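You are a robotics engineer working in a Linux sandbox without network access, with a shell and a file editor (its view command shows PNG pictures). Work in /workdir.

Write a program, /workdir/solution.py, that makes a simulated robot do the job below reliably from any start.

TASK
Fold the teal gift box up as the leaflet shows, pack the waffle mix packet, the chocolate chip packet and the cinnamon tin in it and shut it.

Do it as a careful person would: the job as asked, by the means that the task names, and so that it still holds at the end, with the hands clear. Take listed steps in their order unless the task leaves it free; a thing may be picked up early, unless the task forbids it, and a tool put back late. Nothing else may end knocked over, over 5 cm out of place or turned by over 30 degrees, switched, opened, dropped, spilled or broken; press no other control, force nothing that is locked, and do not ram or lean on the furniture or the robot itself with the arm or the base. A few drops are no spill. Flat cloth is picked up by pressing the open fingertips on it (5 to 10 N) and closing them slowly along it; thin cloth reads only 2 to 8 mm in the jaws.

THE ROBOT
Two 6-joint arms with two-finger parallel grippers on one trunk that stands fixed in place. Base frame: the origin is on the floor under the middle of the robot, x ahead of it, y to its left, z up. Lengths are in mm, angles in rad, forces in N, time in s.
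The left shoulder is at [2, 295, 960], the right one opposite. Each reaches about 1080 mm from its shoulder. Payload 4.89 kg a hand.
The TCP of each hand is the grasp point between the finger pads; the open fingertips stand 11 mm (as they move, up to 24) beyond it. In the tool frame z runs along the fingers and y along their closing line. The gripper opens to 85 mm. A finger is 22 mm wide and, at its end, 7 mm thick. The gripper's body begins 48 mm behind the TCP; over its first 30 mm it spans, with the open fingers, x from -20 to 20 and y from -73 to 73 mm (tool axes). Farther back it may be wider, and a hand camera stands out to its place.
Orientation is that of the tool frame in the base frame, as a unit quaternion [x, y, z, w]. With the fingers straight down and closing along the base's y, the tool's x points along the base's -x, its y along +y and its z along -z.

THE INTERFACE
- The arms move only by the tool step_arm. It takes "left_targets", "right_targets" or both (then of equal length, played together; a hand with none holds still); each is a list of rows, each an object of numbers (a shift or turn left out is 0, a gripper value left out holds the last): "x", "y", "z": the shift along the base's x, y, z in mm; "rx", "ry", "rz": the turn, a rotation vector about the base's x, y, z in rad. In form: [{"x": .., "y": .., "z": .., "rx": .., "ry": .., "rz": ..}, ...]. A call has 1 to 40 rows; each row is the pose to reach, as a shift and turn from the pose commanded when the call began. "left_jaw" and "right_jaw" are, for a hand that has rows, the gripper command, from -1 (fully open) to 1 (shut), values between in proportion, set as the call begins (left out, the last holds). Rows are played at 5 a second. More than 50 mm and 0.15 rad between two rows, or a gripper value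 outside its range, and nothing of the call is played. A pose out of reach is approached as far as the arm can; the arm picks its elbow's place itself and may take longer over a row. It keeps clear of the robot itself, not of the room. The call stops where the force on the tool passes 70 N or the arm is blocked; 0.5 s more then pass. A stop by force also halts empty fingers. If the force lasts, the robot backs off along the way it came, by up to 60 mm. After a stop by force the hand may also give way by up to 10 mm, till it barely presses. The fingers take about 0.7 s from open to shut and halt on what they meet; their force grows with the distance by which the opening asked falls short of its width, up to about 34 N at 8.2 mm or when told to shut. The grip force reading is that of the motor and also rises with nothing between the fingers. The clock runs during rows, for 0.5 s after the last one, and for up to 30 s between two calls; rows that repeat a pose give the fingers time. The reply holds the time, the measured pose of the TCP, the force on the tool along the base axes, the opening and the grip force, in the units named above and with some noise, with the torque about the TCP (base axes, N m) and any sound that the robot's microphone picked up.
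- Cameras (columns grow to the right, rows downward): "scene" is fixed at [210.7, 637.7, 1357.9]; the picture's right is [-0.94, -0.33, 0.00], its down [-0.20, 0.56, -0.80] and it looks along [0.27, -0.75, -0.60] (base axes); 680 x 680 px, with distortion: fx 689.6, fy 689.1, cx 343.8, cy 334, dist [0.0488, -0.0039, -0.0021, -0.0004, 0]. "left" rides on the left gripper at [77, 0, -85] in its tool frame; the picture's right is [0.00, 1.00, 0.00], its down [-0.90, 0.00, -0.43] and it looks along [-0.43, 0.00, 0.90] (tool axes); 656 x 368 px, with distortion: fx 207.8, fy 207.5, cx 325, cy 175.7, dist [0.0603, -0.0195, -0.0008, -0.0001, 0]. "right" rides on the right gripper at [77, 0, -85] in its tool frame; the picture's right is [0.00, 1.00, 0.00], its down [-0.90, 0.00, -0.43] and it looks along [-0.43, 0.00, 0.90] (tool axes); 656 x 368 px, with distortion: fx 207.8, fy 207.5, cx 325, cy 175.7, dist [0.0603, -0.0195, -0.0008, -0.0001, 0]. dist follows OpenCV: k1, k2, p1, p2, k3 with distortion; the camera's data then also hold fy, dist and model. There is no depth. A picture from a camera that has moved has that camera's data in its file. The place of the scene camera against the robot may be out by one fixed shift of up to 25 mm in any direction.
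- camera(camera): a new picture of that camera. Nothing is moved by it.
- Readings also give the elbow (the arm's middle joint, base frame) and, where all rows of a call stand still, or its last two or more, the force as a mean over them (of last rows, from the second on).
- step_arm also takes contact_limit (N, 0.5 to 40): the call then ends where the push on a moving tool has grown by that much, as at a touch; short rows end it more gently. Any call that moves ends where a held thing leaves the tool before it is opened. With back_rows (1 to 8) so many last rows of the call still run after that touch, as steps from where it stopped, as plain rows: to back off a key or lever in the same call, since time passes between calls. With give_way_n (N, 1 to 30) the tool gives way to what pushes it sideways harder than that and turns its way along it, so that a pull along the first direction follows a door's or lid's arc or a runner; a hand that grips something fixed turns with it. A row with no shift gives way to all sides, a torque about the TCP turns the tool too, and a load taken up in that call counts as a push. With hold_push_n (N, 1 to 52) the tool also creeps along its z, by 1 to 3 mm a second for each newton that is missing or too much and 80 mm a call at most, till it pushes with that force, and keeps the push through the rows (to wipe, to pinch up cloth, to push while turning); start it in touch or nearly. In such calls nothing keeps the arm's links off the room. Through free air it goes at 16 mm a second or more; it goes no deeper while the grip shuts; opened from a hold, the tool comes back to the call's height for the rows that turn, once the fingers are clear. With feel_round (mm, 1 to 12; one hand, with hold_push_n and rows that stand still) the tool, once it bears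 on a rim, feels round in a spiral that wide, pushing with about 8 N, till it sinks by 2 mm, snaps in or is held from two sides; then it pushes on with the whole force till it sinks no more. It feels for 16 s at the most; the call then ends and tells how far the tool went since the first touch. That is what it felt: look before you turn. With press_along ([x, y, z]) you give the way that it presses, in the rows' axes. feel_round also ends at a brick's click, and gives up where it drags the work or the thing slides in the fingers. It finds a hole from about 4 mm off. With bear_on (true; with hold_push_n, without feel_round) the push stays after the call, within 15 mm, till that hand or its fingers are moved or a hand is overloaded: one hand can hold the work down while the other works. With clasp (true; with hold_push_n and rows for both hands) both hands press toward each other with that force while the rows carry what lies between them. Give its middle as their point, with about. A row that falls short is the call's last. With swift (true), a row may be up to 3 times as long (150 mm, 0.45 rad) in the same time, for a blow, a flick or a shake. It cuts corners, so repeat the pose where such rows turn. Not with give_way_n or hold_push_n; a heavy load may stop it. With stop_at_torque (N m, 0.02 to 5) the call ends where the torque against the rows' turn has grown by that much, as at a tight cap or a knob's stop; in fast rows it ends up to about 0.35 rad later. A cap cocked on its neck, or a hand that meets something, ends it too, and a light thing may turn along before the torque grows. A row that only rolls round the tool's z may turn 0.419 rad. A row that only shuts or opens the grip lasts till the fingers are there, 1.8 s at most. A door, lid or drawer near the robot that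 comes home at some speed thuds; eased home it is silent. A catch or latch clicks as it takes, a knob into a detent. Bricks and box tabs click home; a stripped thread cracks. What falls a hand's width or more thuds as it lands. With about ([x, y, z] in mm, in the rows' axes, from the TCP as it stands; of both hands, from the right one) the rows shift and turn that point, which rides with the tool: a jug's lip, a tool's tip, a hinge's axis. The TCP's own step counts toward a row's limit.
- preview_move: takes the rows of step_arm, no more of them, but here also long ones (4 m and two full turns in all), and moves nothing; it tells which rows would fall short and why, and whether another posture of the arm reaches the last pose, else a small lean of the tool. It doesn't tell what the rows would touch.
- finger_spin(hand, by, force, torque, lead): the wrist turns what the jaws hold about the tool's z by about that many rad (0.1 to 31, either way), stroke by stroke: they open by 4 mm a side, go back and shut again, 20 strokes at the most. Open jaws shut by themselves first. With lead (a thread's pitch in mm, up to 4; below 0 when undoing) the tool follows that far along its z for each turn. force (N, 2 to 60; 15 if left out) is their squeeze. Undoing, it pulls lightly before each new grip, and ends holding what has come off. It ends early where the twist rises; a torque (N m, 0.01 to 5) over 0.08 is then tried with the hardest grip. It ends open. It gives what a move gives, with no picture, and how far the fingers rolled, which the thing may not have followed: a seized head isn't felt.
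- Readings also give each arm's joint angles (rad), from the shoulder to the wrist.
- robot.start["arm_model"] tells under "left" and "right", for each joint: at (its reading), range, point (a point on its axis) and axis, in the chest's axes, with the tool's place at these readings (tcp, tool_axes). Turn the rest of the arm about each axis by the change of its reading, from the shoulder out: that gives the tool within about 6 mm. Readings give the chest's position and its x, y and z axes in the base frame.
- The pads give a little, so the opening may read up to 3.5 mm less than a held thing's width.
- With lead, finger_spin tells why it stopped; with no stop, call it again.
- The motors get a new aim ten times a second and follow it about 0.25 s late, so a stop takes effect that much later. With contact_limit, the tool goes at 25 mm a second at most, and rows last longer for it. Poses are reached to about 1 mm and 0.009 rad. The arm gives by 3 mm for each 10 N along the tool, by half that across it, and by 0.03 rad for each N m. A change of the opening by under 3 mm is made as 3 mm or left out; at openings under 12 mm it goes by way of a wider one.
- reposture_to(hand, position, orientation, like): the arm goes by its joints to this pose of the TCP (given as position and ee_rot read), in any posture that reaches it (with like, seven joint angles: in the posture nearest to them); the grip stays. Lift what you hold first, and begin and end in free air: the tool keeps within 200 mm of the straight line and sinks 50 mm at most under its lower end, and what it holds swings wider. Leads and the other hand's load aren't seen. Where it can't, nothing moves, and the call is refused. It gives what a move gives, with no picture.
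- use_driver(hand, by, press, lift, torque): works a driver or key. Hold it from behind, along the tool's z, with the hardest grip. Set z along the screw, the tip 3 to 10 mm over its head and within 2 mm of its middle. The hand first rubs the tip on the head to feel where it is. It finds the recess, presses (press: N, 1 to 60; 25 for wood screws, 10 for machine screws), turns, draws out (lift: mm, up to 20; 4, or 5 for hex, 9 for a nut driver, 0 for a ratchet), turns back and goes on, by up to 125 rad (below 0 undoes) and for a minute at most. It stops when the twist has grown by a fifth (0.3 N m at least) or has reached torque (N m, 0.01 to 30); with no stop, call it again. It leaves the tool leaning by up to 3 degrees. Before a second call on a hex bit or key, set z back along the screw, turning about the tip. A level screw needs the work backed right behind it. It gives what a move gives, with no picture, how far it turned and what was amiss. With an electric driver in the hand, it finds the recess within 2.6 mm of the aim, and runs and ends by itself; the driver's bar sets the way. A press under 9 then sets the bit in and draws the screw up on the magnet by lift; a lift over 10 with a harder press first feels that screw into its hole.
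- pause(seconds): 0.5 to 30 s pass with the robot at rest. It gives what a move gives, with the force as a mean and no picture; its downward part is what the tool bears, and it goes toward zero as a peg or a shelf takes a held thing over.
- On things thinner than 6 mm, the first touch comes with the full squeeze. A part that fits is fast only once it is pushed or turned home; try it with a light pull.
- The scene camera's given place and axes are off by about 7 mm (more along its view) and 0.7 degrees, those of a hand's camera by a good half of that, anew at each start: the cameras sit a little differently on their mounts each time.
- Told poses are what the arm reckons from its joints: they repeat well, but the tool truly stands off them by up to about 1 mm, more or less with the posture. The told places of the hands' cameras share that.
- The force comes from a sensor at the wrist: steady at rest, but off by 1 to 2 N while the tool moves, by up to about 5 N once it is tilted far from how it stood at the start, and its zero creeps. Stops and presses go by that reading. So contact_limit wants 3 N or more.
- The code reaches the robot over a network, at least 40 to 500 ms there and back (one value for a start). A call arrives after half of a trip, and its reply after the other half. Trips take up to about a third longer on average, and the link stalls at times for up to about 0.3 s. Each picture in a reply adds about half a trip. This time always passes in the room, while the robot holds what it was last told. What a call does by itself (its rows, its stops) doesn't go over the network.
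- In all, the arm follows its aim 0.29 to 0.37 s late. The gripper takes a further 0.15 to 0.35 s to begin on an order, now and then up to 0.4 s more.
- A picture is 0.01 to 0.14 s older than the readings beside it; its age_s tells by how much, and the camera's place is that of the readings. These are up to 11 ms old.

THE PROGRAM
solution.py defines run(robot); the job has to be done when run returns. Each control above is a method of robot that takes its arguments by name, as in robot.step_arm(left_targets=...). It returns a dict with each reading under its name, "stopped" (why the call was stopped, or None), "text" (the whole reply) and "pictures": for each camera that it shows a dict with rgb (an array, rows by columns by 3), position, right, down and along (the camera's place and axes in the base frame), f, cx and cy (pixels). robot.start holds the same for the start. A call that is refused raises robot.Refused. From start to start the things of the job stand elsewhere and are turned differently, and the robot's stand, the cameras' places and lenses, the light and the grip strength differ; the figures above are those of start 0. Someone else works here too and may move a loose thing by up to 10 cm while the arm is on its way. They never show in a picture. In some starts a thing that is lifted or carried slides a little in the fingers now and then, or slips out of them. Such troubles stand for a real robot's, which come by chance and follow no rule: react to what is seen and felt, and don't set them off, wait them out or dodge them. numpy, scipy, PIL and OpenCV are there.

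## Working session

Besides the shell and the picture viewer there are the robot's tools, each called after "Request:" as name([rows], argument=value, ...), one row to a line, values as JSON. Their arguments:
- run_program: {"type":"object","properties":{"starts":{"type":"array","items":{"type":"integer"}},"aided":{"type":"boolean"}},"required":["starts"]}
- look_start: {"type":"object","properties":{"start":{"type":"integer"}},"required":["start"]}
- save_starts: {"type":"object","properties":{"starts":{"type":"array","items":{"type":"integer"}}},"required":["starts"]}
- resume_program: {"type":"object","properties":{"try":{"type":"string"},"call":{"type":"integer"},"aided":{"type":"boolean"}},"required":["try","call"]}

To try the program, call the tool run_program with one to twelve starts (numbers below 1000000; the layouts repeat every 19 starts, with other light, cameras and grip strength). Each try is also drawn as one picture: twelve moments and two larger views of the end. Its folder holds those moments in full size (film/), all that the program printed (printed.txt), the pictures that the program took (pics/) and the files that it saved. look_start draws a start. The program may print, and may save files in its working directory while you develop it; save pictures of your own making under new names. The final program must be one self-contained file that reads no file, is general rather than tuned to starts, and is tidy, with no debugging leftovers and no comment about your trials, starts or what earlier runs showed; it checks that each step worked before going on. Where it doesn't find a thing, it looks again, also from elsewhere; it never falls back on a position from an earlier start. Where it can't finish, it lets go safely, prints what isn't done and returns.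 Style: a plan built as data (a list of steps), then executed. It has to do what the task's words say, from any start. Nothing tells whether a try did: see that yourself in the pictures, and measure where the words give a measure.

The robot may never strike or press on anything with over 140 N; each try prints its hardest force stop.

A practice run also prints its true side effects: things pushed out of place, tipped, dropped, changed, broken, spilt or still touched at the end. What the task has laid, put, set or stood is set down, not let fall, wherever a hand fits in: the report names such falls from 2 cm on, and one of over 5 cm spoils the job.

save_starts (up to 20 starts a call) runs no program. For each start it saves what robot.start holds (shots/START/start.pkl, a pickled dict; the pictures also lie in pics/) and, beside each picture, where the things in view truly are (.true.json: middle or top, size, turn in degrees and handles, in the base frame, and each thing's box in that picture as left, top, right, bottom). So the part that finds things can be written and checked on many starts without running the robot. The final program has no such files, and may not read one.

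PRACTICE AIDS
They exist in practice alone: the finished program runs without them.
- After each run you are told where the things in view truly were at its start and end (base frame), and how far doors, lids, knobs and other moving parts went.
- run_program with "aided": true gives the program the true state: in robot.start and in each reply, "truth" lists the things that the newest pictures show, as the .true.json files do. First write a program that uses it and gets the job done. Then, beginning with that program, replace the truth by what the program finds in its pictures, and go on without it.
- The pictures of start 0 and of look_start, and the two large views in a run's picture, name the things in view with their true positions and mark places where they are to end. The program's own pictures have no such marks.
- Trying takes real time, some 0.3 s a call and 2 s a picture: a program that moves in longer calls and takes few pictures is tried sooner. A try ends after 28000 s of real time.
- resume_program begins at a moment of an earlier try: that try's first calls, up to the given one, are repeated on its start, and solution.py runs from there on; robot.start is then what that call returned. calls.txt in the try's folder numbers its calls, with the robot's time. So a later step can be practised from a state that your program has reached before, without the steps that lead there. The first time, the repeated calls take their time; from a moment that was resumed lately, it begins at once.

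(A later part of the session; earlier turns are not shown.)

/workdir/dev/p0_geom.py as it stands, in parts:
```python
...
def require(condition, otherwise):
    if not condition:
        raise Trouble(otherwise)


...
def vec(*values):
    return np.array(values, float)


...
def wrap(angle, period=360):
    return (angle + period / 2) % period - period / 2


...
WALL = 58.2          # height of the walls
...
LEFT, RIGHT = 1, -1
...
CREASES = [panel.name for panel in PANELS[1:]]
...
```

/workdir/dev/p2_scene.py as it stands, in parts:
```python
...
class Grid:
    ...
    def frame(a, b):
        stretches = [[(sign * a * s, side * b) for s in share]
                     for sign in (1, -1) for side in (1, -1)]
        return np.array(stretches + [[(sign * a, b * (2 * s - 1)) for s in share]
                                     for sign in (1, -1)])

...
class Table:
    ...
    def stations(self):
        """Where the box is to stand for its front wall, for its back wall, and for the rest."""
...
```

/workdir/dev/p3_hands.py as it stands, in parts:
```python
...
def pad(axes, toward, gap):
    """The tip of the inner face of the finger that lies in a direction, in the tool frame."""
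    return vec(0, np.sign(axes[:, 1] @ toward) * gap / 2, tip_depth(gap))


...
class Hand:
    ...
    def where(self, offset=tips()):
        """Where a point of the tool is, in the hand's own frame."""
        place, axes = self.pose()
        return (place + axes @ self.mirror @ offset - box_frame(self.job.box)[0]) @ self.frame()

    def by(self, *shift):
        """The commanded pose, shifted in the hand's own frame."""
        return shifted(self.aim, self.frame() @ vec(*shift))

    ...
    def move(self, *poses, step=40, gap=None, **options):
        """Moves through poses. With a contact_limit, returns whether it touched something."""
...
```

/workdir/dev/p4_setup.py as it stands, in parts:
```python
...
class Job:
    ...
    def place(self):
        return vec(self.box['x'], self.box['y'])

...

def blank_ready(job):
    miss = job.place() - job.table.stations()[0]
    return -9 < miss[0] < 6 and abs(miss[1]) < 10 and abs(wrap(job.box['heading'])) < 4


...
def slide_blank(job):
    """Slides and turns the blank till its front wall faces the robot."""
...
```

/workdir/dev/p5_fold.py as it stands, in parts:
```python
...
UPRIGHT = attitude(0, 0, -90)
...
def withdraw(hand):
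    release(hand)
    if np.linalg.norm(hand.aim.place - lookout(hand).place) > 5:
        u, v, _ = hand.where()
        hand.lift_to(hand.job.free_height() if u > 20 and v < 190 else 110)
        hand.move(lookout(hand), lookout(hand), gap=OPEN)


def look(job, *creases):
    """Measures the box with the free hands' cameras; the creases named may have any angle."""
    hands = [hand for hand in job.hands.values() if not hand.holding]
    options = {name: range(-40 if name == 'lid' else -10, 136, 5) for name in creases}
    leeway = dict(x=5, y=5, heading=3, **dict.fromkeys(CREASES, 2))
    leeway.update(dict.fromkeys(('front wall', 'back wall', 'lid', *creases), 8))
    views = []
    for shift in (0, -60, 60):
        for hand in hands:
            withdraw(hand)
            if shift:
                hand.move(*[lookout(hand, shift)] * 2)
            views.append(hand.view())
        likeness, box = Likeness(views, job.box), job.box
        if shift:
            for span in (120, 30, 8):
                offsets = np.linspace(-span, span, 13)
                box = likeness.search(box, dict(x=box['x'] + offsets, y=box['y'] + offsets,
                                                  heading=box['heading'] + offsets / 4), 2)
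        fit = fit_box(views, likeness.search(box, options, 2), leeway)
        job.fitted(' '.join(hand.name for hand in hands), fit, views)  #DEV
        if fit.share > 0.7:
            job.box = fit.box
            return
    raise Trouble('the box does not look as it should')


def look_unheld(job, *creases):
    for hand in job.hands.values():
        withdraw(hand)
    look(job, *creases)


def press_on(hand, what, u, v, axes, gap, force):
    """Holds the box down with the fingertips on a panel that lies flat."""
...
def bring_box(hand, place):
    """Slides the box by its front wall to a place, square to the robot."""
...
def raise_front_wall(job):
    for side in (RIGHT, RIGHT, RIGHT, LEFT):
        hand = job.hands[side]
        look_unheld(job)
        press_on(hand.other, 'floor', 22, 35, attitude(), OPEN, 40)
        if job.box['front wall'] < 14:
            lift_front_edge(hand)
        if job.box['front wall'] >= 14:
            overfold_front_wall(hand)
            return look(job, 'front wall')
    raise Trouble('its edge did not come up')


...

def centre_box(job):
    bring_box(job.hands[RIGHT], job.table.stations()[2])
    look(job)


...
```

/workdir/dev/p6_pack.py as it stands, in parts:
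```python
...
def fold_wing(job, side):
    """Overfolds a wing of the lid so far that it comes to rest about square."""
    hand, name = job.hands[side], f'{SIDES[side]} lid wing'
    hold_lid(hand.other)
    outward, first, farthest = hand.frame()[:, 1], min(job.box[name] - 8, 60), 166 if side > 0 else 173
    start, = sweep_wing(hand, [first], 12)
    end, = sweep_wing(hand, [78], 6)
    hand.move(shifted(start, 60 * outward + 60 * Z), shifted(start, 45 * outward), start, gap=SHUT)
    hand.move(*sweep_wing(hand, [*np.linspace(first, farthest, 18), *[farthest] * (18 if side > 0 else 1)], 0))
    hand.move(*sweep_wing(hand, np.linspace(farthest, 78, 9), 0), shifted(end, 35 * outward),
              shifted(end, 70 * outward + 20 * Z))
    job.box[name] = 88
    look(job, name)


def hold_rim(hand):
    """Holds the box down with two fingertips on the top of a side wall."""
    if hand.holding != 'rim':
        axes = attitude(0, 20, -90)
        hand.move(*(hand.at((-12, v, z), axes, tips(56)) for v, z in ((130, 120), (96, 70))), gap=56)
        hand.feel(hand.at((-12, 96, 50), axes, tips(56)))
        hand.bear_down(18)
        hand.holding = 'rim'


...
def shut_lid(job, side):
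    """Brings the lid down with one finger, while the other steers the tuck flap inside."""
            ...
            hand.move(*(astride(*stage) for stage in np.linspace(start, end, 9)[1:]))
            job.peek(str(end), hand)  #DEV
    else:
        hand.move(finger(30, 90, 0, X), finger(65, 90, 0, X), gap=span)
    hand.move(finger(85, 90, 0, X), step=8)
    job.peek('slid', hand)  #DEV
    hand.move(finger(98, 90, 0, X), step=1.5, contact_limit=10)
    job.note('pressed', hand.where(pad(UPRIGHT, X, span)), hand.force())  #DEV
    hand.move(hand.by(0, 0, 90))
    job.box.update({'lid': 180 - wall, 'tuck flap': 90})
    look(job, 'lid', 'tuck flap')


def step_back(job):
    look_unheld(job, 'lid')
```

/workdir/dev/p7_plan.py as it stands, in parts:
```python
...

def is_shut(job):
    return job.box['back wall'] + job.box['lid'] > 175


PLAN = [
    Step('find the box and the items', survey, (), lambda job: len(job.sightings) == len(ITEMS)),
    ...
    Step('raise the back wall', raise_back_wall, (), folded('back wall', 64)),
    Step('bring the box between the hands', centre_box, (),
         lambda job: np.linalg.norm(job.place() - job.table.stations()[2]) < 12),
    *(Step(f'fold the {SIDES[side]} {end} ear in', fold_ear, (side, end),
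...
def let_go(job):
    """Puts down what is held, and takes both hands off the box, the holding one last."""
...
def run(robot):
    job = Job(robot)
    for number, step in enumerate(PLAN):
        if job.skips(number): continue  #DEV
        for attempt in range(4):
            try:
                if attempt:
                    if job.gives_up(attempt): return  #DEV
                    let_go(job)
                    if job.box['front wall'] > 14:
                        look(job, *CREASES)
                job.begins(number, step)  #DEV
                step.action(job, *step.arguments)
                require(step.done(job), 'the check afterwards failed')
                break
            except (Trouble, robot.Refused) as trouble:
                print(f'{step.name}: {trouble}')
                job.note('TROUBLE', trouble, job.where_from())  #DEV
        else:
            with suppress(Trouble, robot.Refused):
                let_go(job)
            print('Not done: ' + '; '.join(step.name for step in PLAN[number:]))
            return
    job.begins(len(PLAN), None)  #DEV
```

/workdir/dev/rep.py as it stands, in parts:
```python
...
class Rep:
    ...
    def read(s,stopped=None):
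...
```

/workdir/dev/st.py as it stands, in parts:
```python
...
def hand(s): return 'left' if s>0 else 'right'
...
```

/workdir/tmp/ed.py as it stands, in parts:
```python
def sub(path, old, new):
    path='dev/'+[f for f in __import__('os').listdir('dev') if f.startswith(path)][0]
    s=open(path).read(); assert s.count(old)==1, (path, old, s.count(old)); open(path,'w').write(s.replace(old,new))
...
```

```bash
cd /workdir; cat dev/devtail.py build.py lg.sh tmp/rests.py tmp/ed.py; python3 tmp/rests.py runs/052_start42
```

```text
# ================= development only
import time as _time, base64 as _b64
RESUME = None; STOP = None; TRIES = 1
class _Robot:
    def __init__(s, r): s.r, s.n, s.start, s.Refused, s.truth, s.fresh, s.clock = r, 0, r.start, r.Refused, {}, set(), 0; s.take(r.start)
    def take(s, o):
        t = o.get('truth'); s.clock = o.get('clock', s.clock)
        if t:
            t = {x['name'].replace('teal gift box ', ''): x for x in (t.get('things', t) if isinstance(t, dict) else t)}
            s.truth.update(t); s.fresh |= set(t)
    def __getattr__(s, k):
        def f(**kw):
            if k == 'step_arm': s.fresh = set()
            o = getattr(s.r, k)(**kw); s.n += 1; s.take(o); return o
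        return f
_log = None
def _note(job, *a):
    global _log
    _log = _log or open('log.txt', 'w')
    print(f'[{job.robot.n}]', *[round(x, 1) if isinstance(x, float) else x for x in a], file=_log, flush=True)
def _told(job, hand, reply, rows, options):
    ex = [l for l in reply['text'].split('\n') if not l.startswith(('clock', 'left_', 'right_', 'chest', 'left joints', 'right joints', 'stops so far')) and 'changed by as much' not in l]
    f = np.linalg.norm(hand.reading('ft_force'))
    if ex or (f > 12 and 'hold_push_n' not in options and len(rows) > 1): job.note('  #', hand.name, ' | '.join(ex)[:170], hand.where(), 'F', hand.force())
def _saw(job, item, seen):
    t = job.robot.truth.get(item.name)
    job.note('saw', item.name[:4], seen.place, round(seen.heading), 'score %.2f' % seen.score, *(['err', seen.place - t['centre'][:2], round(wrap(seen.heading - t['yaw'], 180)), 'tilt', t['tilt']] if t else []))
def _short(n): return ''.join(w[0] for w in n.split()) if n != 'lid' else 'lid'
def _fitted(job, tag, fit, views=None):
    b, T = fit.box, job.robot.truth; t = T.get('teal gift box'); s = ''
    if t and 'teal gift box' in job.robot.fresh: s = 'err ' + str(vec(b['x'] - t['centre'][0], b['y'] - t['centre'][1], wrap(b['heading'] - t['yaw'] - 90))) + (f" tilt {t['tilt']}" if t['tilt'] else '')
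    ang = []
    for n in CREASES:
        tr = T[n]['now'] if n in job.robot.fresh else None
        if abs(b[n]) > 2.5 or (tr is not None and abs(tr) > 2.5):
            ang.append(f"{_short(n)}={b[n]:.0f}" + ('?' if tr is None else '' if abs(tr - b[n]) < 2.5 else f'({tr:.0f})'))
    if views: pickle.dump(dict(views=[vars(v) | dict(rgb=v.rgb.astype(np.uint8)) for v in views], prior=job.box, box=b, truth={k: T[k] for k in job.robot.fresh}), open(f'look{job.robot.n}.pkl', 'wb'))
    job.note('LOOK', tag, vec(b['x'], b['y'], b['heading']), s, f'n={fit.matched} {fit.share:.2f}', *ang)
def _surveyed(job, views):
    t = job.table; job.fitted('survey', Fit(job.box, {}, 0, 0))
    job.note('z', job.box['z'], 'table', t.near, t.right, t.left, *t.stations(), *[h.mount for h in job.hands.values()])
    pickle.dump(dict(views=[vars(v) | dict(rgb=v.rgb.astype(np.uint8)) for v in views], box=job.box, truth=job.robot.truth), open('survey.pkl', 'wb'))
def _state(job):
    return dict(box=job.box, table=job.table and {k: (np.packbits(v), v.shape) if isinstance(v, np.ndarray) else v for k, v in vars(job.table).items() if k != 'grid'},
                sightings={i.name: tuple(s) for i, s in job.sightings.items()}, latched=job.latched,
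                hands={k: (h.mount, tuple(h.aim), h.holding) for k, h in job.hands.items()}, reply={k: v for k, v in job.reply.items() if k not in ('pictures', 'truth')},
                extra={k: v for k, v in vars(job).items() if k not in ('robot', 'reply', 'hands', 'box', 'table', 'sightings', 'packed', 'latched')})
_was = {}
def _begins(job, number, step):
    job.robot.camera(camera='scene')
    for k, t in job.robot.truth.items():
        if 'leaflet' in k or 'platter' in k or k == 'teal gift box':
            now = vec(*t['centre'][:2], t['yaw'])
            if k in _was and k != 'teal gift box' and np.abs(now - _was[k]).max() > 1: job.note('!!!!! MOVED', k, now - _was[k])
            _was[k] = now
    if number == 1: job.note('watching', list(_was))
    job.note('=====', number, step and step.name, 't', round(job.robot.clock), 'real', round(_time.time() - _T0))
    pickle.dump((number, job.robot.n, _state(job)), open(f'state{number}_{job.robot.n}.pkl', 'wb'))
    if STOP is not None and number >= STOP: raise _Stop
def _skips(job, number):
    if not RESUME: return False
    n, job.robot.n0, st = pickle.loads(_b64.b64decode(RESUME))
    if number == 0:
        job.robot.n = job.robot.n0; I = {i.name: i for i in ITEMS}
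        job.box, job.latched, job.reply = st['box'], st['latched'], st['reply']; vars(job).update(st['extra'])
        job.table = Table.__new__(Table); job.table.grid = Grid(*REACHED, 4)
        for k, v in st['table'].items(): setattr(job.table, k, np.unpackbits(v[0])[:np.prod(v[1])].reshape(v[1]) > 0 if isinstance(v, tuple) else v)
        job.sightings = {I[k]: Sighting(*v) for k, v in st['sightings'].items()}
        for k, (m, a, h) in st['hands'].items(): job.hands[k].mount, job.hands[k].aim, job.hands[k].holding = m, Pose(*a), h
    return number < n
def _peek(job, tag, hand):
    job.robot.camera(camera='scene'); job.robot.camera(camera=hand.name); T = job.robot.truth; t = T['teal gift box']
    job.note('peek', tag, vec(t['centre'][0] - job.box['x'], t['centre'][1] - job.box['y'], wrap(t['yaw'] + 90 - job.box['heading'])), *[f"{_short(n)}={T[n]['now']:.0f}" for n in CREASES if n in job.robot.fresh and abs(T[n]['now'] - job.box[n]) > 4], hand.force())
Job.peek = _peek
Job.gives_up = lambda job, attempt: attempt >= TRIES
Job.where_from = lambda job: ' > '.join(f'{f.name}:{f.lineno}' for f in traceback.extract_tb(__import__('sys').exc_info()[2])[1:])
class _Stop(BaseException): pass
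Job.note, Job.told, Job.saw, Job.fitted, Job.surveyed, Job.begins, Job.skips = _note, _told, _saw, _fitted, _surveyed, _begins, _skips
_run = run
def run(robot):
    global _T0; _T0 = _time.time()
    try: _run(_Robot(robot))
    except _Stop: pass
"""build.py [final] [stop=N] [resume=runs/X/stateN_C.pkl] [files...]"""
import sys,re,glob,base64
final='final' in sys.argv; opt=dict(a.split('=') for a in sys.argv if '=' in a)
parts=[a for a in sys.argv[1:] if a.endswith('.py')] or sorted(glob.glob('dev/p?_*.py'))+([] if final else ['dev/devtail.py'])
s=''.join(open(p).read() for p in parts)
if final: s=''.join(l for l in s.splitlines(True) if not l.rstrip().endswith('#DEV'))
if 'stop' in opt: s=s.replace('STOP = None',f"STOP = {opt['stop']}")
if 'tries' in opt: s=s.replace('TRIES = 1',f"TRIES = {opt['tries']}")
if 'resume' in opt: s=s.replace('RESUME = None',f"RESUME = {base64.b64encode(open(opt['resume'],'rb').read())!r}")
open('solution.py','w').write(s); compile(s,'solution.py','exec'); print(len(s.splitlines()),'lines')
# lg.sh run start [from-step] ; B=1 keeps body angles
F='s/xxxx//'; [ -z "$B" ] && F='s/ (l|r)(fe|be|ow|wt|iw)=[-0-9]+\??( |$)/ /g; s/ (l|r)(fe|be|ow|wt|iw)=[-0-9]+\??( |$)/ /g; s/ (l|r)(fe|be)=[-0-9]+\([0-9]+\)//g'
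awk -v s="===== ${3:-0} " 'index($0,s){f=1} f' runs/$1_start$2/log.txt | grep -v "carried" | sed -E "s/; the commanded pose is now the measured one//; s/ n=[0-9]+//; s/stopped in row ([0-9]+) \([a-z]+ hand\)/stop r\1/; $F; s/  +/ /g" | cut -c1-${W:-200}
import pickle,glob,re,sys,numpy as np
for d in sys.argv[1:]:
    fs=sorted(glob.glob(d+'/look*.pkl'),key=lambda f:int(re.findall(r'look(\d+)',f)[0]))
    first={}
    for f in fs:
        L=pickle.load(open(f,'rb'))
        for k,t in L['truth'].items():
            if 'now' in t and k not in first and t['now']>45 and ('ear' in k or 'wing' in k or k in('front wall','back wall','tuck flap')): first[k]=(t['now'],L['box'][k])
    print(d[-8:],' '.join(f"{''.join(w[0] for w in k.split())}={a:.0f}/{b:.0f}" for k,(a,b) in first.items()))
def sub(path, old, new):
    path='dev/'+[f for f in __import__('os').listdir('dev') if f.startswith(path)][0]
    s=open(path).read(); assert s.count(old)==1, (path, old, s.count(old)); open(path,'w').write(s.replace(old,new))
def between(path, first, last, new):
    path='dev/'+[f for f in __import__('os').listdir('dev') if f.startswith(path)][0]
    s=open(path).read(); a=s.index(first); b=s.index(last,a+1) if last else len(s); open(path,'w').write(s[:a]+new+s[b:])
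_start42 bw=89/90 lbe=90/85 fw=89/89 lfe=90/86 rbe=90/87 llw=89/87 rlw=89/89 tf=55/54
```

```bash
cd /workdir; python3 tmp/rests.py runs/047_start* runs/04[3-6]_start* runs/05[01]_start* 2>/dev/null; sh lg.sh 052 42 15; ls runs | tail -30
```

```text
_start21 fw=77/77 bw=71/70 lbe=86/87 lfe=85/87 rbe=86/45 rfe=86/87 llw=85/88 rlw=82/16
_start35 fw=75/74 bw=70/70 lbe=83/85 lfe=84/87 rbe=85/86 rfe=85/87 llw=84/87 rlw=81/87 tf=54/53
_start38 fw=76/76 bw=70/70 lbe=85/86 lfe=86/87 rbe=85/87 rfe=85/86 llw=84/88 rlw=84/88 tf=54/54
_start39 fw=76/77 bw=74/73 lbe=84/87 lfe=86/88 rbe=86/87 rfe=85/87 llw=84/87 rlw=84/88 tf=54/53
_start41 
_start42 fw=76/76 bw=72/72 lbe=84/86 lfe=84/86 rbe=86/87 rfe=86/87 llw=82/87 rlw=85/88 tf=55/54
_start43 fw=75/75 bw=72/72 lbe=84/86 lfe=85/87 rbe=86/87 rfe=85/86 llw=82/87 rlw=83/88 tf=52/52
_start44 
_start37 fw=76/75 bw=74/74 lbe=83/85 lfe=86/88 rbe=86/87 rfe=84/85
_start37 lbe=90/84 lfe=90/87 fw=89/89 bw=89/90
_start37 fw=89/89 bw=89/91 lbe=90/84 llw=85/93 rlw=86/92 tf=54/54
_start37 llw=88/92 fw=90/90 bw=91/91 rlw=89/91 tf=96/90 lbe=90/85
_start44 
_start44 
[366] ===== 15 fold the left wing t 723 real 215
[369] LOOK left right [495.3 0.4 -2.6] err [ 0.3 1.4 -0.6] 0.92 fw=89? bw=90 lid=-6 liw=90(93) row=86(90) rwt=89(86) riw=90(94)
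[374] pinched lid 2.1 27.6 [0.2 0.5 0.3]
[381] LOOK left [498. -0.6 -3.2] err [ 0. -0.6 -0.2] 0.98 fw=90 bw=91 llw=87 row=85(90) rwt=89(86) riw=90(94)
[382] ===== 16 fold the right wing t 760 real 320
[388] LOOK left right [498.1 0.7 -3. ] err [0.1 0.7 0. ] 0.93 fw=89? bw=91 liw=90(93) llw=88 row=85(90) rwt=88(86) riw=90(94)
[393] pinched lid 2.1 27.7 [-0.1 -0.6 -0. ]
[400] LOOK right [498.1 2.1 -2.7] err [0.1 2.1 0.3] 0.99 fw=89 bw=89 lwt=89 liw=90(93) llw=88 rwt=88(86) riw=90(94) rlw=89
[401] ===== 17 fold the tuck flap t 798 real 423
[407] pinched lid 2.1 27.2 [-0.8 -0.3 -0.4]
[414] LOOK left [500.8 -0.4 -3.3] err [ 0.8 -0.4 -0.3] 0.97 fw=90 bw=88 lid=-2 tf=54 lwt=89 liw=90(93) llw=88 row=86(90) rwt=88(86) riw=90(94) rlw=89
[415] ===== 18 shut the lid t 824 real 502
[422] peek (54, 109, 32) [-0.8 0.4 0.3] lid=49 tf=110 [-1.9 0.9 2.5]
[425] peek (70, 109, 32) [-0.8 0.4 0.3] lid=63 tf=113 [-2.2 -0.2 1.1]
[428] peek (76, 105, 24) [-0.8 0.4 0.3] lid=67 tf=111 [-2.6 -0.1 3.5]
[431] peek (83, 98, 12) [-0.8 0.4 0.3] lid=74 tf=109 [-2.4 -0.4 4.6]
[432] # left stop r3: the held thing left the tool [-43.5 30.5 63.5] F [-0.3 0.3 0.2]
[435] peek slid [-0.8 0.4 0.3] lid=81 tf=97 [-0.6 0.1 -0.7]
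[436] pressed [-31.4 30.3 55.6] [-1.4 1.2 3. ]
[439] LOOK left [500.9 -0.7 -3. ] err [ 0.9 -0.7 -0. ] 0.99 fw=91 bw=91 lid=90 tf=90 lwt=89 liw=90(93) llw=88 row=86(90) rwt=88(86) riw=90(94) rlw=89
[440] ===== 19 take the hands away t 861 real 617
[441] # right stop r3: the held thing left the tool [-13.6 91.9 129.7] F [ 1. -0.1 -0.7]
[445] LOOK left right [501.2 1.2 -3.2] err [ 1.2 1.2 -0.2] 0.85 fw=89 bw=91 lid=135(91) tf=90 lwt=89 liw=90(93) llw=88 row=86(90) riw=90(94) rlw=89
[446] ===== 20 None t 867 real 627
038_start32
038_start33
038_start35
038_start36
038_start37
039_start32
040_start21
040_start35
040_start37
041_start21
041_start35
041_start37
042_start37
043_start37
044_start37
045_start37
046_start37
047_start21
047_start35
047_start38
047_start39
047_start41
047_start42
047_start43
047_start44
048_start44
049_start44
050_start44
051_start44
052_start42
```

```bash
cd /workdir; sh lg.sh 047 39 17; sh lg.sh 047 35 18; sh lg.sh 047 38 18; sh lg.sh 046 37 18 | tail -8; cat dev/tv.py; cat tmp/ov.py
```

```text
[412] ===== 17 fold the tuck flap t 896 real 1660
[418] pinched lid 2.0 16.5 [-0.1 0.9 -1.1]
[425] LOOK left [486.2 -14.9 -4. ] err [-0.8 -1.9 -0. ] 0.99 fw=89 bw=89 lid=-2 tf=53 lwt=88? llw=87(84) riw=91 rlw=88(84)
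[425] ===== 18 shut the lid t 922 real 1740
[432] peek (54, 109, 32) [-0.2 1.9 1. ] lid=51 tf=108 [-2. 0.6 1.7]
[435] peek (70, 109, 32) [-0.2 1.9 1. ] lid=66 tf=111 [-0.8 0.1 1. ]
[438] peek (76, 105, 24) [-0.2 1.9 1. ] lid=69 tf=108 [1.2 0.7 3. ]
[441] peek (83, 98, 12) [-0.2 1.9 1. ] lid=76 tf=105 [-0.5 0.5 4.5]
[442] # left stop r3: the held thing left the tool [-43.3 29.8 63. ] F [2. 0.7 1.7]
[445] peek slid [-2.2 2.9 2. ] lid=81 tf=98 [ 2.6 -0.1 2.5]
[446] pressed [-32. 30.5 67.8] [-0.3 0.4 -1.2]
[449] LOOK left [483.2 -13.2 -2.1] err [-0.8 -1.2 -0.1] 0.99 fw=89 bw=91 lid=88 tf=74(93) lwt=88 llw=87 row=87(90) rlw=88
[449] ===== 19 take the hands away t 960 real 1850
[451] # right stop r3: the held thing left the tool [-12. 94.9 129.1] F [ 0.4 -1. 0. ]
[455] LOOK left right [483.4 -13.1 -2.1] err [-0.6 -1.1 -0.1] 0.99 fw=89 bw=91 lid=86 tf=74(93) lwt=88 llw=87 rwt=87 rlw=88
[455] ===== 20 None t 967 real 1862
[404] ===== 18 shut the lid t 767 real 1577
[411] peek (54, 109, 32) [0.3 1.5 0.8] lid=52 tf=108 [-2.7 1. 2.5]
[414] peek (70, 109, 32) [0.3 1.5 0.8] lid=67 tf=110 [-1.7 0.4 1.9]
[417] peek (76, 105, 24) [0.3 1.5 0.8] lid=71 tf=108 [-1.9 -0.1 3.6]
[420] peek (83, 98, 12) [0.3 1.5 0.8] lid=77 tf=107 [-0.4 0.3 3.3]
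[421] # left stop r3: the held thing left the tool [-42.4 30.7 61. ] F [0. 0. 0.6]
[424] peek slid [0.3 1.5 0.8] lid=82 tf=96 [-0.5 0.2 -0.3]
[425] pressed [-32. 29.4 56.3] [-1.6 1.1 2.8]
[428] LOOK left [490.3 -12. -2.6] err [-0.7 -1. -0.6] 0.98 fw=90 bw=91 lid=90 tf=90 lwt=89 llw=87 row=86(90) riw=91(94) rlw=87
[428] ===== 19 take the hands away t 799 real 1677
[429] # right stop r3: the held thing left the tool [-13. 94.5 130. ] F [-0.6 -1.3 0.9]
[433] LOOK left right [490.3 -11.2 -2.6] err [ 0.3 -0.2 0.4] 0.98 fw=90 bw=91 lid=90 tf=90 lwt=89 llw=87 rwt=88 riw=91(94) rlw=87
[433] ===== 20 None t 803 real 1685
[383] ===== 18 shut the lid t 787 real 1537
[390] peek (54, 109, 32) [-0.3 2.5 0.6] lid=52 tf=108 [-3. -0.5 2.6]
[393] peek (70, 109, 32) [-0.3 2.5 0.6] lid=67 tf=109 [-2.9 0.9 2.1]
[396] peek (76, 105, 24) [-0.3 2.5 0.6] lid=72 tf=107 [-2.8 1.1 5. ]
[399] peek (83, 98, 12) [-0.3 2.5 0.6] lid=79 tf=102 [-2.6 -0.2 5.7]
[400] # left stop r4: the held thing left the tool [-45.4 29.8 61.9] F [ 0.3 -0.9 0.9]
[403] peek slid [-0.3 2.5 0.6] lid=82 tf=97 [ 1.7 -0.1 3. ]
[404] pressed [-32.1 29.8 56.3] [-0.1 -0.8 4.2]
[407] LOOK left [506.1 -1.3 -1.2] err [ 0.1 -2.3 -0.2] 0.99 fw=90 bw=91 lid=89 tf=90 lwt=89 llw=88 row=87(90) riw=91(94) rlw=88
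[407] ===== 19 take the hands away t 823 real 1644
[408] # right stop r3: the held thing left the tool [-13.3 92.1 129.1] F [-0.2 0.9 -0.4]
[412] LOOK left right [506.3 0.4 -1.1] err [ 0.3 -0.6 -0.1] 0.99 fw=89 bw=91 lid=89 tf=90 lwt=89 llw=88 rwt=88 riw=91(94) rlw=88
[412] ===== 20 None t 828 real 1652
[446] peek (83, 98, 12) [ 0.4 0.3 -0.2] lid=76 tf=100 [-1.4 1.2 3.7]
[449] peek slid [ 0.4 0.3 -0.2] lid=82 tf=97 [ 0.6 -1.1 -0.5]
[450] pressed [-31.5 30.2 69.8] [-0.5 -0.3 1.5]
[453] LOOK left [480.5 4. -1.5] err [-0.5 -0. 0.5] 0.99 fw=90 bw=91 lid=84 tf=90(96) lwt=89 llw=92(88) rwt=88 rlw=91
[453] ===== 19 take the hands away t 835 real 99
[454] # right stop r3: the held thing left the tool [-12.6 93.8 129.7] F [ 0.7 -0.9 -0.5]
[458] LOOK left right [480.8 5.2 -1.5] err [-0.2 1.2 0.5] 0.99 fw=90 bw=91 lid=83 tf=90(96) llw=92(88) rwt=88 rlw=91(89)
[458] TROUBLE the check afterwards failed require:929
"""offline helpers"""
import pickle,sys,json,glob,time
exec(''.join(open(f'dev/{n}.py').read() for n in('p0_geom','p1_vision','p2_scene') if glob.glob(f'dev/{n}.py')))
STS=(19,20,22,25,28,29,31,32,33,35,36,37)
CAM=np.array([[0,1,0],[-.9,0,-.43],[-.43,0,.9]]); CAM=unit(CAM)
def ownballs(p,gap=85):
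    Aa=np.array([p[k] for k in('right','down','along')]); R=Aa.T@CAM; t=np.array(p['position'])-R@vec(77,0,-85)
    b=gripper_balls(gap); return np.column_stack([b[:,:3]@R.T+t,b[:,3]])
def load38(st):
    d=pickle.load(open(f'runs/038_start{st}/data.pkl','rb')); M={'L':np.zeros(6),'R':np.zeros(6)}
    V={n:View(p,M['L' if n[0]=='L' or n=='waf' else 'R'],ownballs(p)) for n,p in d['pics'].items() if n!='S'}
    return V,M,d['truth']
def truebox(T):
    b=T['teal gift box']; P=np.array([T[n]['pivot'] for n in('tuck flap','front wall') if n in T])
    return flat_box(b['centre'][0],b['centre'][1],740.,b['yaw']+90)
def overlay(view,box,s=2,reach=3):
    im=cv2.resize(view.rgb[...,::-1],None,fx=s,fy=s,interpolation=cv2.INTER_CUBIC).clip(0,255).astype(np.uint8)
    g=view.place()[0]+300*view.ray_grid(8)
    for q in view.pixels(g[~view.shows(g)]): cv2.circle(im,tuple(int(c) for c in (q+.5)*s),1,(255,0,255),-1)
    R,t=panel_frames(box); P=np.einsum('nij,nj->ni',R[EDGE_OWNER],EDGE_PLACE)+t[EDGE_OWNER]
    for q in view.pixels(P): cv2.circle(im,tuple(int(c) for c in (q+.5)*s),0,(255,255,255),-1)
    ch,pl,w,planes,_=find_edges(view,box,reach); eye,ax=view.place()
    P=np.einsum('nij,nj->ni',R[EDGE_OWNER[ch]],pl)+t[EDGE_OWNER[ch]]; m=np.einsum('ni,ni->n',(P-eye)@ax.T,planes)
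    for q,k,e in zip(view.pixels(P),w,m): cv2.circle(im,tuple(int(c) for c in (q+.5)*s),1,(0,0,255) if abs(e)>1.2 else (0,255,0) if k==1 else (0,255,255),-1)
    return im
def drawtable(t,b,seen,moved,need):
    g=t.grid; im=np.zeros(t.top.shape+(3,),np.uint8); im[t.top]=(60,60,60); im[t.clear]=(120,170,200); im[need&t.clear]=(90,120,140); im[t.large]=(230,230,230)
    im=np.ascontiguousarray(cv2.resize(im,None,fx=1.4,fy=1.4,interpolation=0))
    def pl(o,c): cv2.polylines(im,[np.round((np.asarray(o)-g.low)[:,::-1]/g.step*1.4).astype(np.int32)],True,c)
    for o in blank_outlines(vec(b['x'],b['y']),b['heading']): pl(o,(120,120,0))
    s=t.stations()
    for o in blank_outlines(s[0],0): pl(o,(0,110,0))
    pl(placed(rectangle(-56,56,-91,91),s[2],0),(255,0,0))
    for it,q in seen.items(): pl(footprint(it,*q[:2]),(0,0,255))
    for it,q in moved.items(): pl(footprint(it,*q[:2]),(255,0,255))
    return np.ascontiguousarray(im[::-1,::-1])
def loadlook(f):
    d=pickle.load(open(f,'rb')); V=[]
    for s in d['views']:
        v=View.__new__(View); vars(v).update(s); v.rgb=v.rgb.astype(np.float32); V.append(v)
    T=d['truth']; tb=dict(d['box'])
    for n in CREASES:
        if n in T: tb[n]=T[n]['now']
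    return V,d['prior'],d['box'],tb,T
def crop(im,view,box,s=2,w=640,h=420):
    c=view.pixels(box_frame(box)[0][None]+vec(30,0,50))[0]*s; x=int(np.clip(c[0]-w/2,0,im.shape[1]-w)); y=int(np.clip(c[1]-h/2,0,im.shape[0]-h)); return im[y:y+h,x:x+w]
import sys; exec(open('dev/tv.py').read())
ims=[]
for f in sys.argv[1:]:
    V,prior,box,tb,T=loadlook(f)
    for v in V:
        im=np.ascontiguousarray(crop(overlay(v,box),v,box)); cv2.putText(im,f.split('/')[-1],(5,15),0,.5,(0,255,255)); ims.append(im)
if len(ims)%2: ims.append(ims[0]*0)
cv2.imwrite('tmp/m.png',np.vstack([np.hstack(ims[i:i+2]) for i in range(0,len(ims),2)]))
```

```bash
cd /workdir; cat > tmp/e1.py <<'EOF'
exec(open('tmp/ed.py').read())
sub('p6', """    outward, first, farthest = hand.frame()[:, 1], min(job.box[name] - 8, 60), 166 if side > 0 else 173
""", """    outward, first, farthest = hand.frame()[:, 1], min(job.box[name] - 8, 60), 169
""")
sub('p6', """*[farthest] * (18 if side > 0 else 1)], 0))""", """*[farthest] * 15], 0))""")
sub('p6', """    job.box[name] = 88
""", """    job.box[name] = 90
""")
sub('p5', """    options = {name: range(-40 if name == 'lid' else -10, 136, 5) for name in creases}
""", """    options = {name: range(-40, 91, 5) if name == 'lid' else range(-10, 136, 5) for name in creases}
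""")
sub('p6', """    hand.move(hand.by(0, 0, 90))
    job.box.update({'lid': 180 - wall, 'tuck flap': 90})
    look(job, 'lid', 'tuck flap')


def step_back(job):
    look_unheld(job, 'lid')
""", """    height = hand.where(pad(UPRIGHT, X, span))[2]
    hand.move(hand.by(0, 0, 90))
    job.box.update({'lid': 180 - wall, 'tuck flap': 90})
    require(height < WALL + 4, 'something keeps the lid from going down')
    look(job, 'lid')


def is_shut(job):
    return job.box['back wall'] + job.box['lid'] > 178


def step_back(job):
    \"\"\"Takes both hands off the box, and presses the lid home again if it has risen.\"\"\"
    look_unheld(job, 'lid')
    if not is_shut(job):
        shut_lid(job, LEFT)
        look_unheld(job, 'lid')
""")
sub('p7', """def is_shut(job):
    return job.box['back wall'] + job.box['lid'] > 175


""", "")
sub('p5', """def centre_box(job):
    bring_box(job.hands[RIGHT], job.table.stations()[2])
    look(job)
""", """def is_centred(job, slack=1):
    return (np.linalg.norm(job.place() - job.table.stations()[2]) < 12 * slack
            and abs(job.box['heading']) < 4 * slack)


def centre_box(job):
    bring_box(job.hands[RIGHT], job.table.stations()[2])
    look(job)
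""")
sub('p7', """centre_box, (),
         lambda job: np.linalg.norm(job.place() - job.table.stations()[2]) < 12),""", """centre_box, (), is_centred),""")
sub('p7', """def run(robot):""", """def get_ready(job, after_trouble):
    \"\"\"Takes stock after a failed attempt, and fetches back a box that has strayed.\"\"\"
    if after_trouble:
        let_go(job)
        if job.box['front wall'] > 14:
            look(job, *CREASES)
    if job.box['back wall'] > 64 and job.box['lid'] < 30 and not is_centred(job, 4):
        centre_box(job)
        withdraw(job.hands[RIGHT])


def run(robot):""")
sub('p7', """                if attempt:
                    if job.gives_up(attempt): return  #DEV
                    let_go(job)
                    if job.box['front wall'] > 14:
                        look(job, *CREASES)
""", """                if attempt and job.gives_up(attempt): return  #DEV
                get_ready(job, attempt > 0)
""")
sub('p5', """        look_unheld(job)
        press_on(hand.other, 'floor',""", """        look_unheld(job)
        if job.box['front wall'] < 14 and not blank_ready(job, 3):
            slide_blank(job)
            look_unheld(job)
        press_on(hand.other, 'floor',""")
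sub('p4', """def blank_ready(job):
    miss = job.place() - job.table.stations()[0]
    return -9 < miss[0] < 6 and abs(miss[1]) < 10 and abs(wrap(job.box['heading'])) < 4
""", """def blank_ready(job, slack=1):
    x, y, heading = vec(*job.place() - job.table.stations()[0], wrap(job.box['heading'])) / slack
    return -9 < x < 6 and abs(y) < 10 and abs(heading) < 4
""")
EOF
python3 tmp/e1.py; sed -n '/^def get_ready/,$p' dev/p7_plan.py
```

```text
def get_ready(job, after_trouble):
    """Takes stock after a failed attempt, and fetches back a box that has strayed."""
    if after_trouble:
        let_go(job)
        if job.box['front wall'] > 14:
            look(job, *CREASES)
    if job.box['back wall'] > 64 and job.box['lid'] < 30 and not is_centred(job, 4):
        centre_box(job)
        withdraw(job.hands[RIGHT])


def run(robot):
    job = Job(robot)
    for number, step in enumerate(PLAN):
        if job.skips(number): continue  #DEV
        for attempt in range(4):
            try:
                if attempt and job.gives_up(attempt): return  #DEV
                get_ready(job, attempt > 0)
                job.begins(number, step)  #DEV
                step.action(job, *step.arguments)
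                require(step.done(job), 'the check afterwards failed')
                break
            except (Trouble, robot.Refused) as trouble:
                print(f'{step.name}: {trouble}')
                job.note('TROUBLE', trouble, job.where_from())  #DEV
        else:
            with suppress(Trouble, robot.Refused):
                let_go(job)
            print('Not done: ' + '; '.join(step.name for step in PLAN[number:]))
            return
    job.begins(len(PLAN), None)  #DEV
```

```bash
cd /workdir; cat > tmp/e1.py <<'EOF'
exec(open('tmp/ed.py').read())
sub('p7', """        centre_box(job)
        withdraw(job.hands[RIGHT])
""", """        centre_box(job)
""")
sub('p6', """    if hand.holding != 'rim':
        axes""", """    if hand.holding != 'rim':
        withdraw(hand)
        axes""")
EOF
python3 tmp/e1.py; python3 build.py tries=3
```

```text
2044 lines
```

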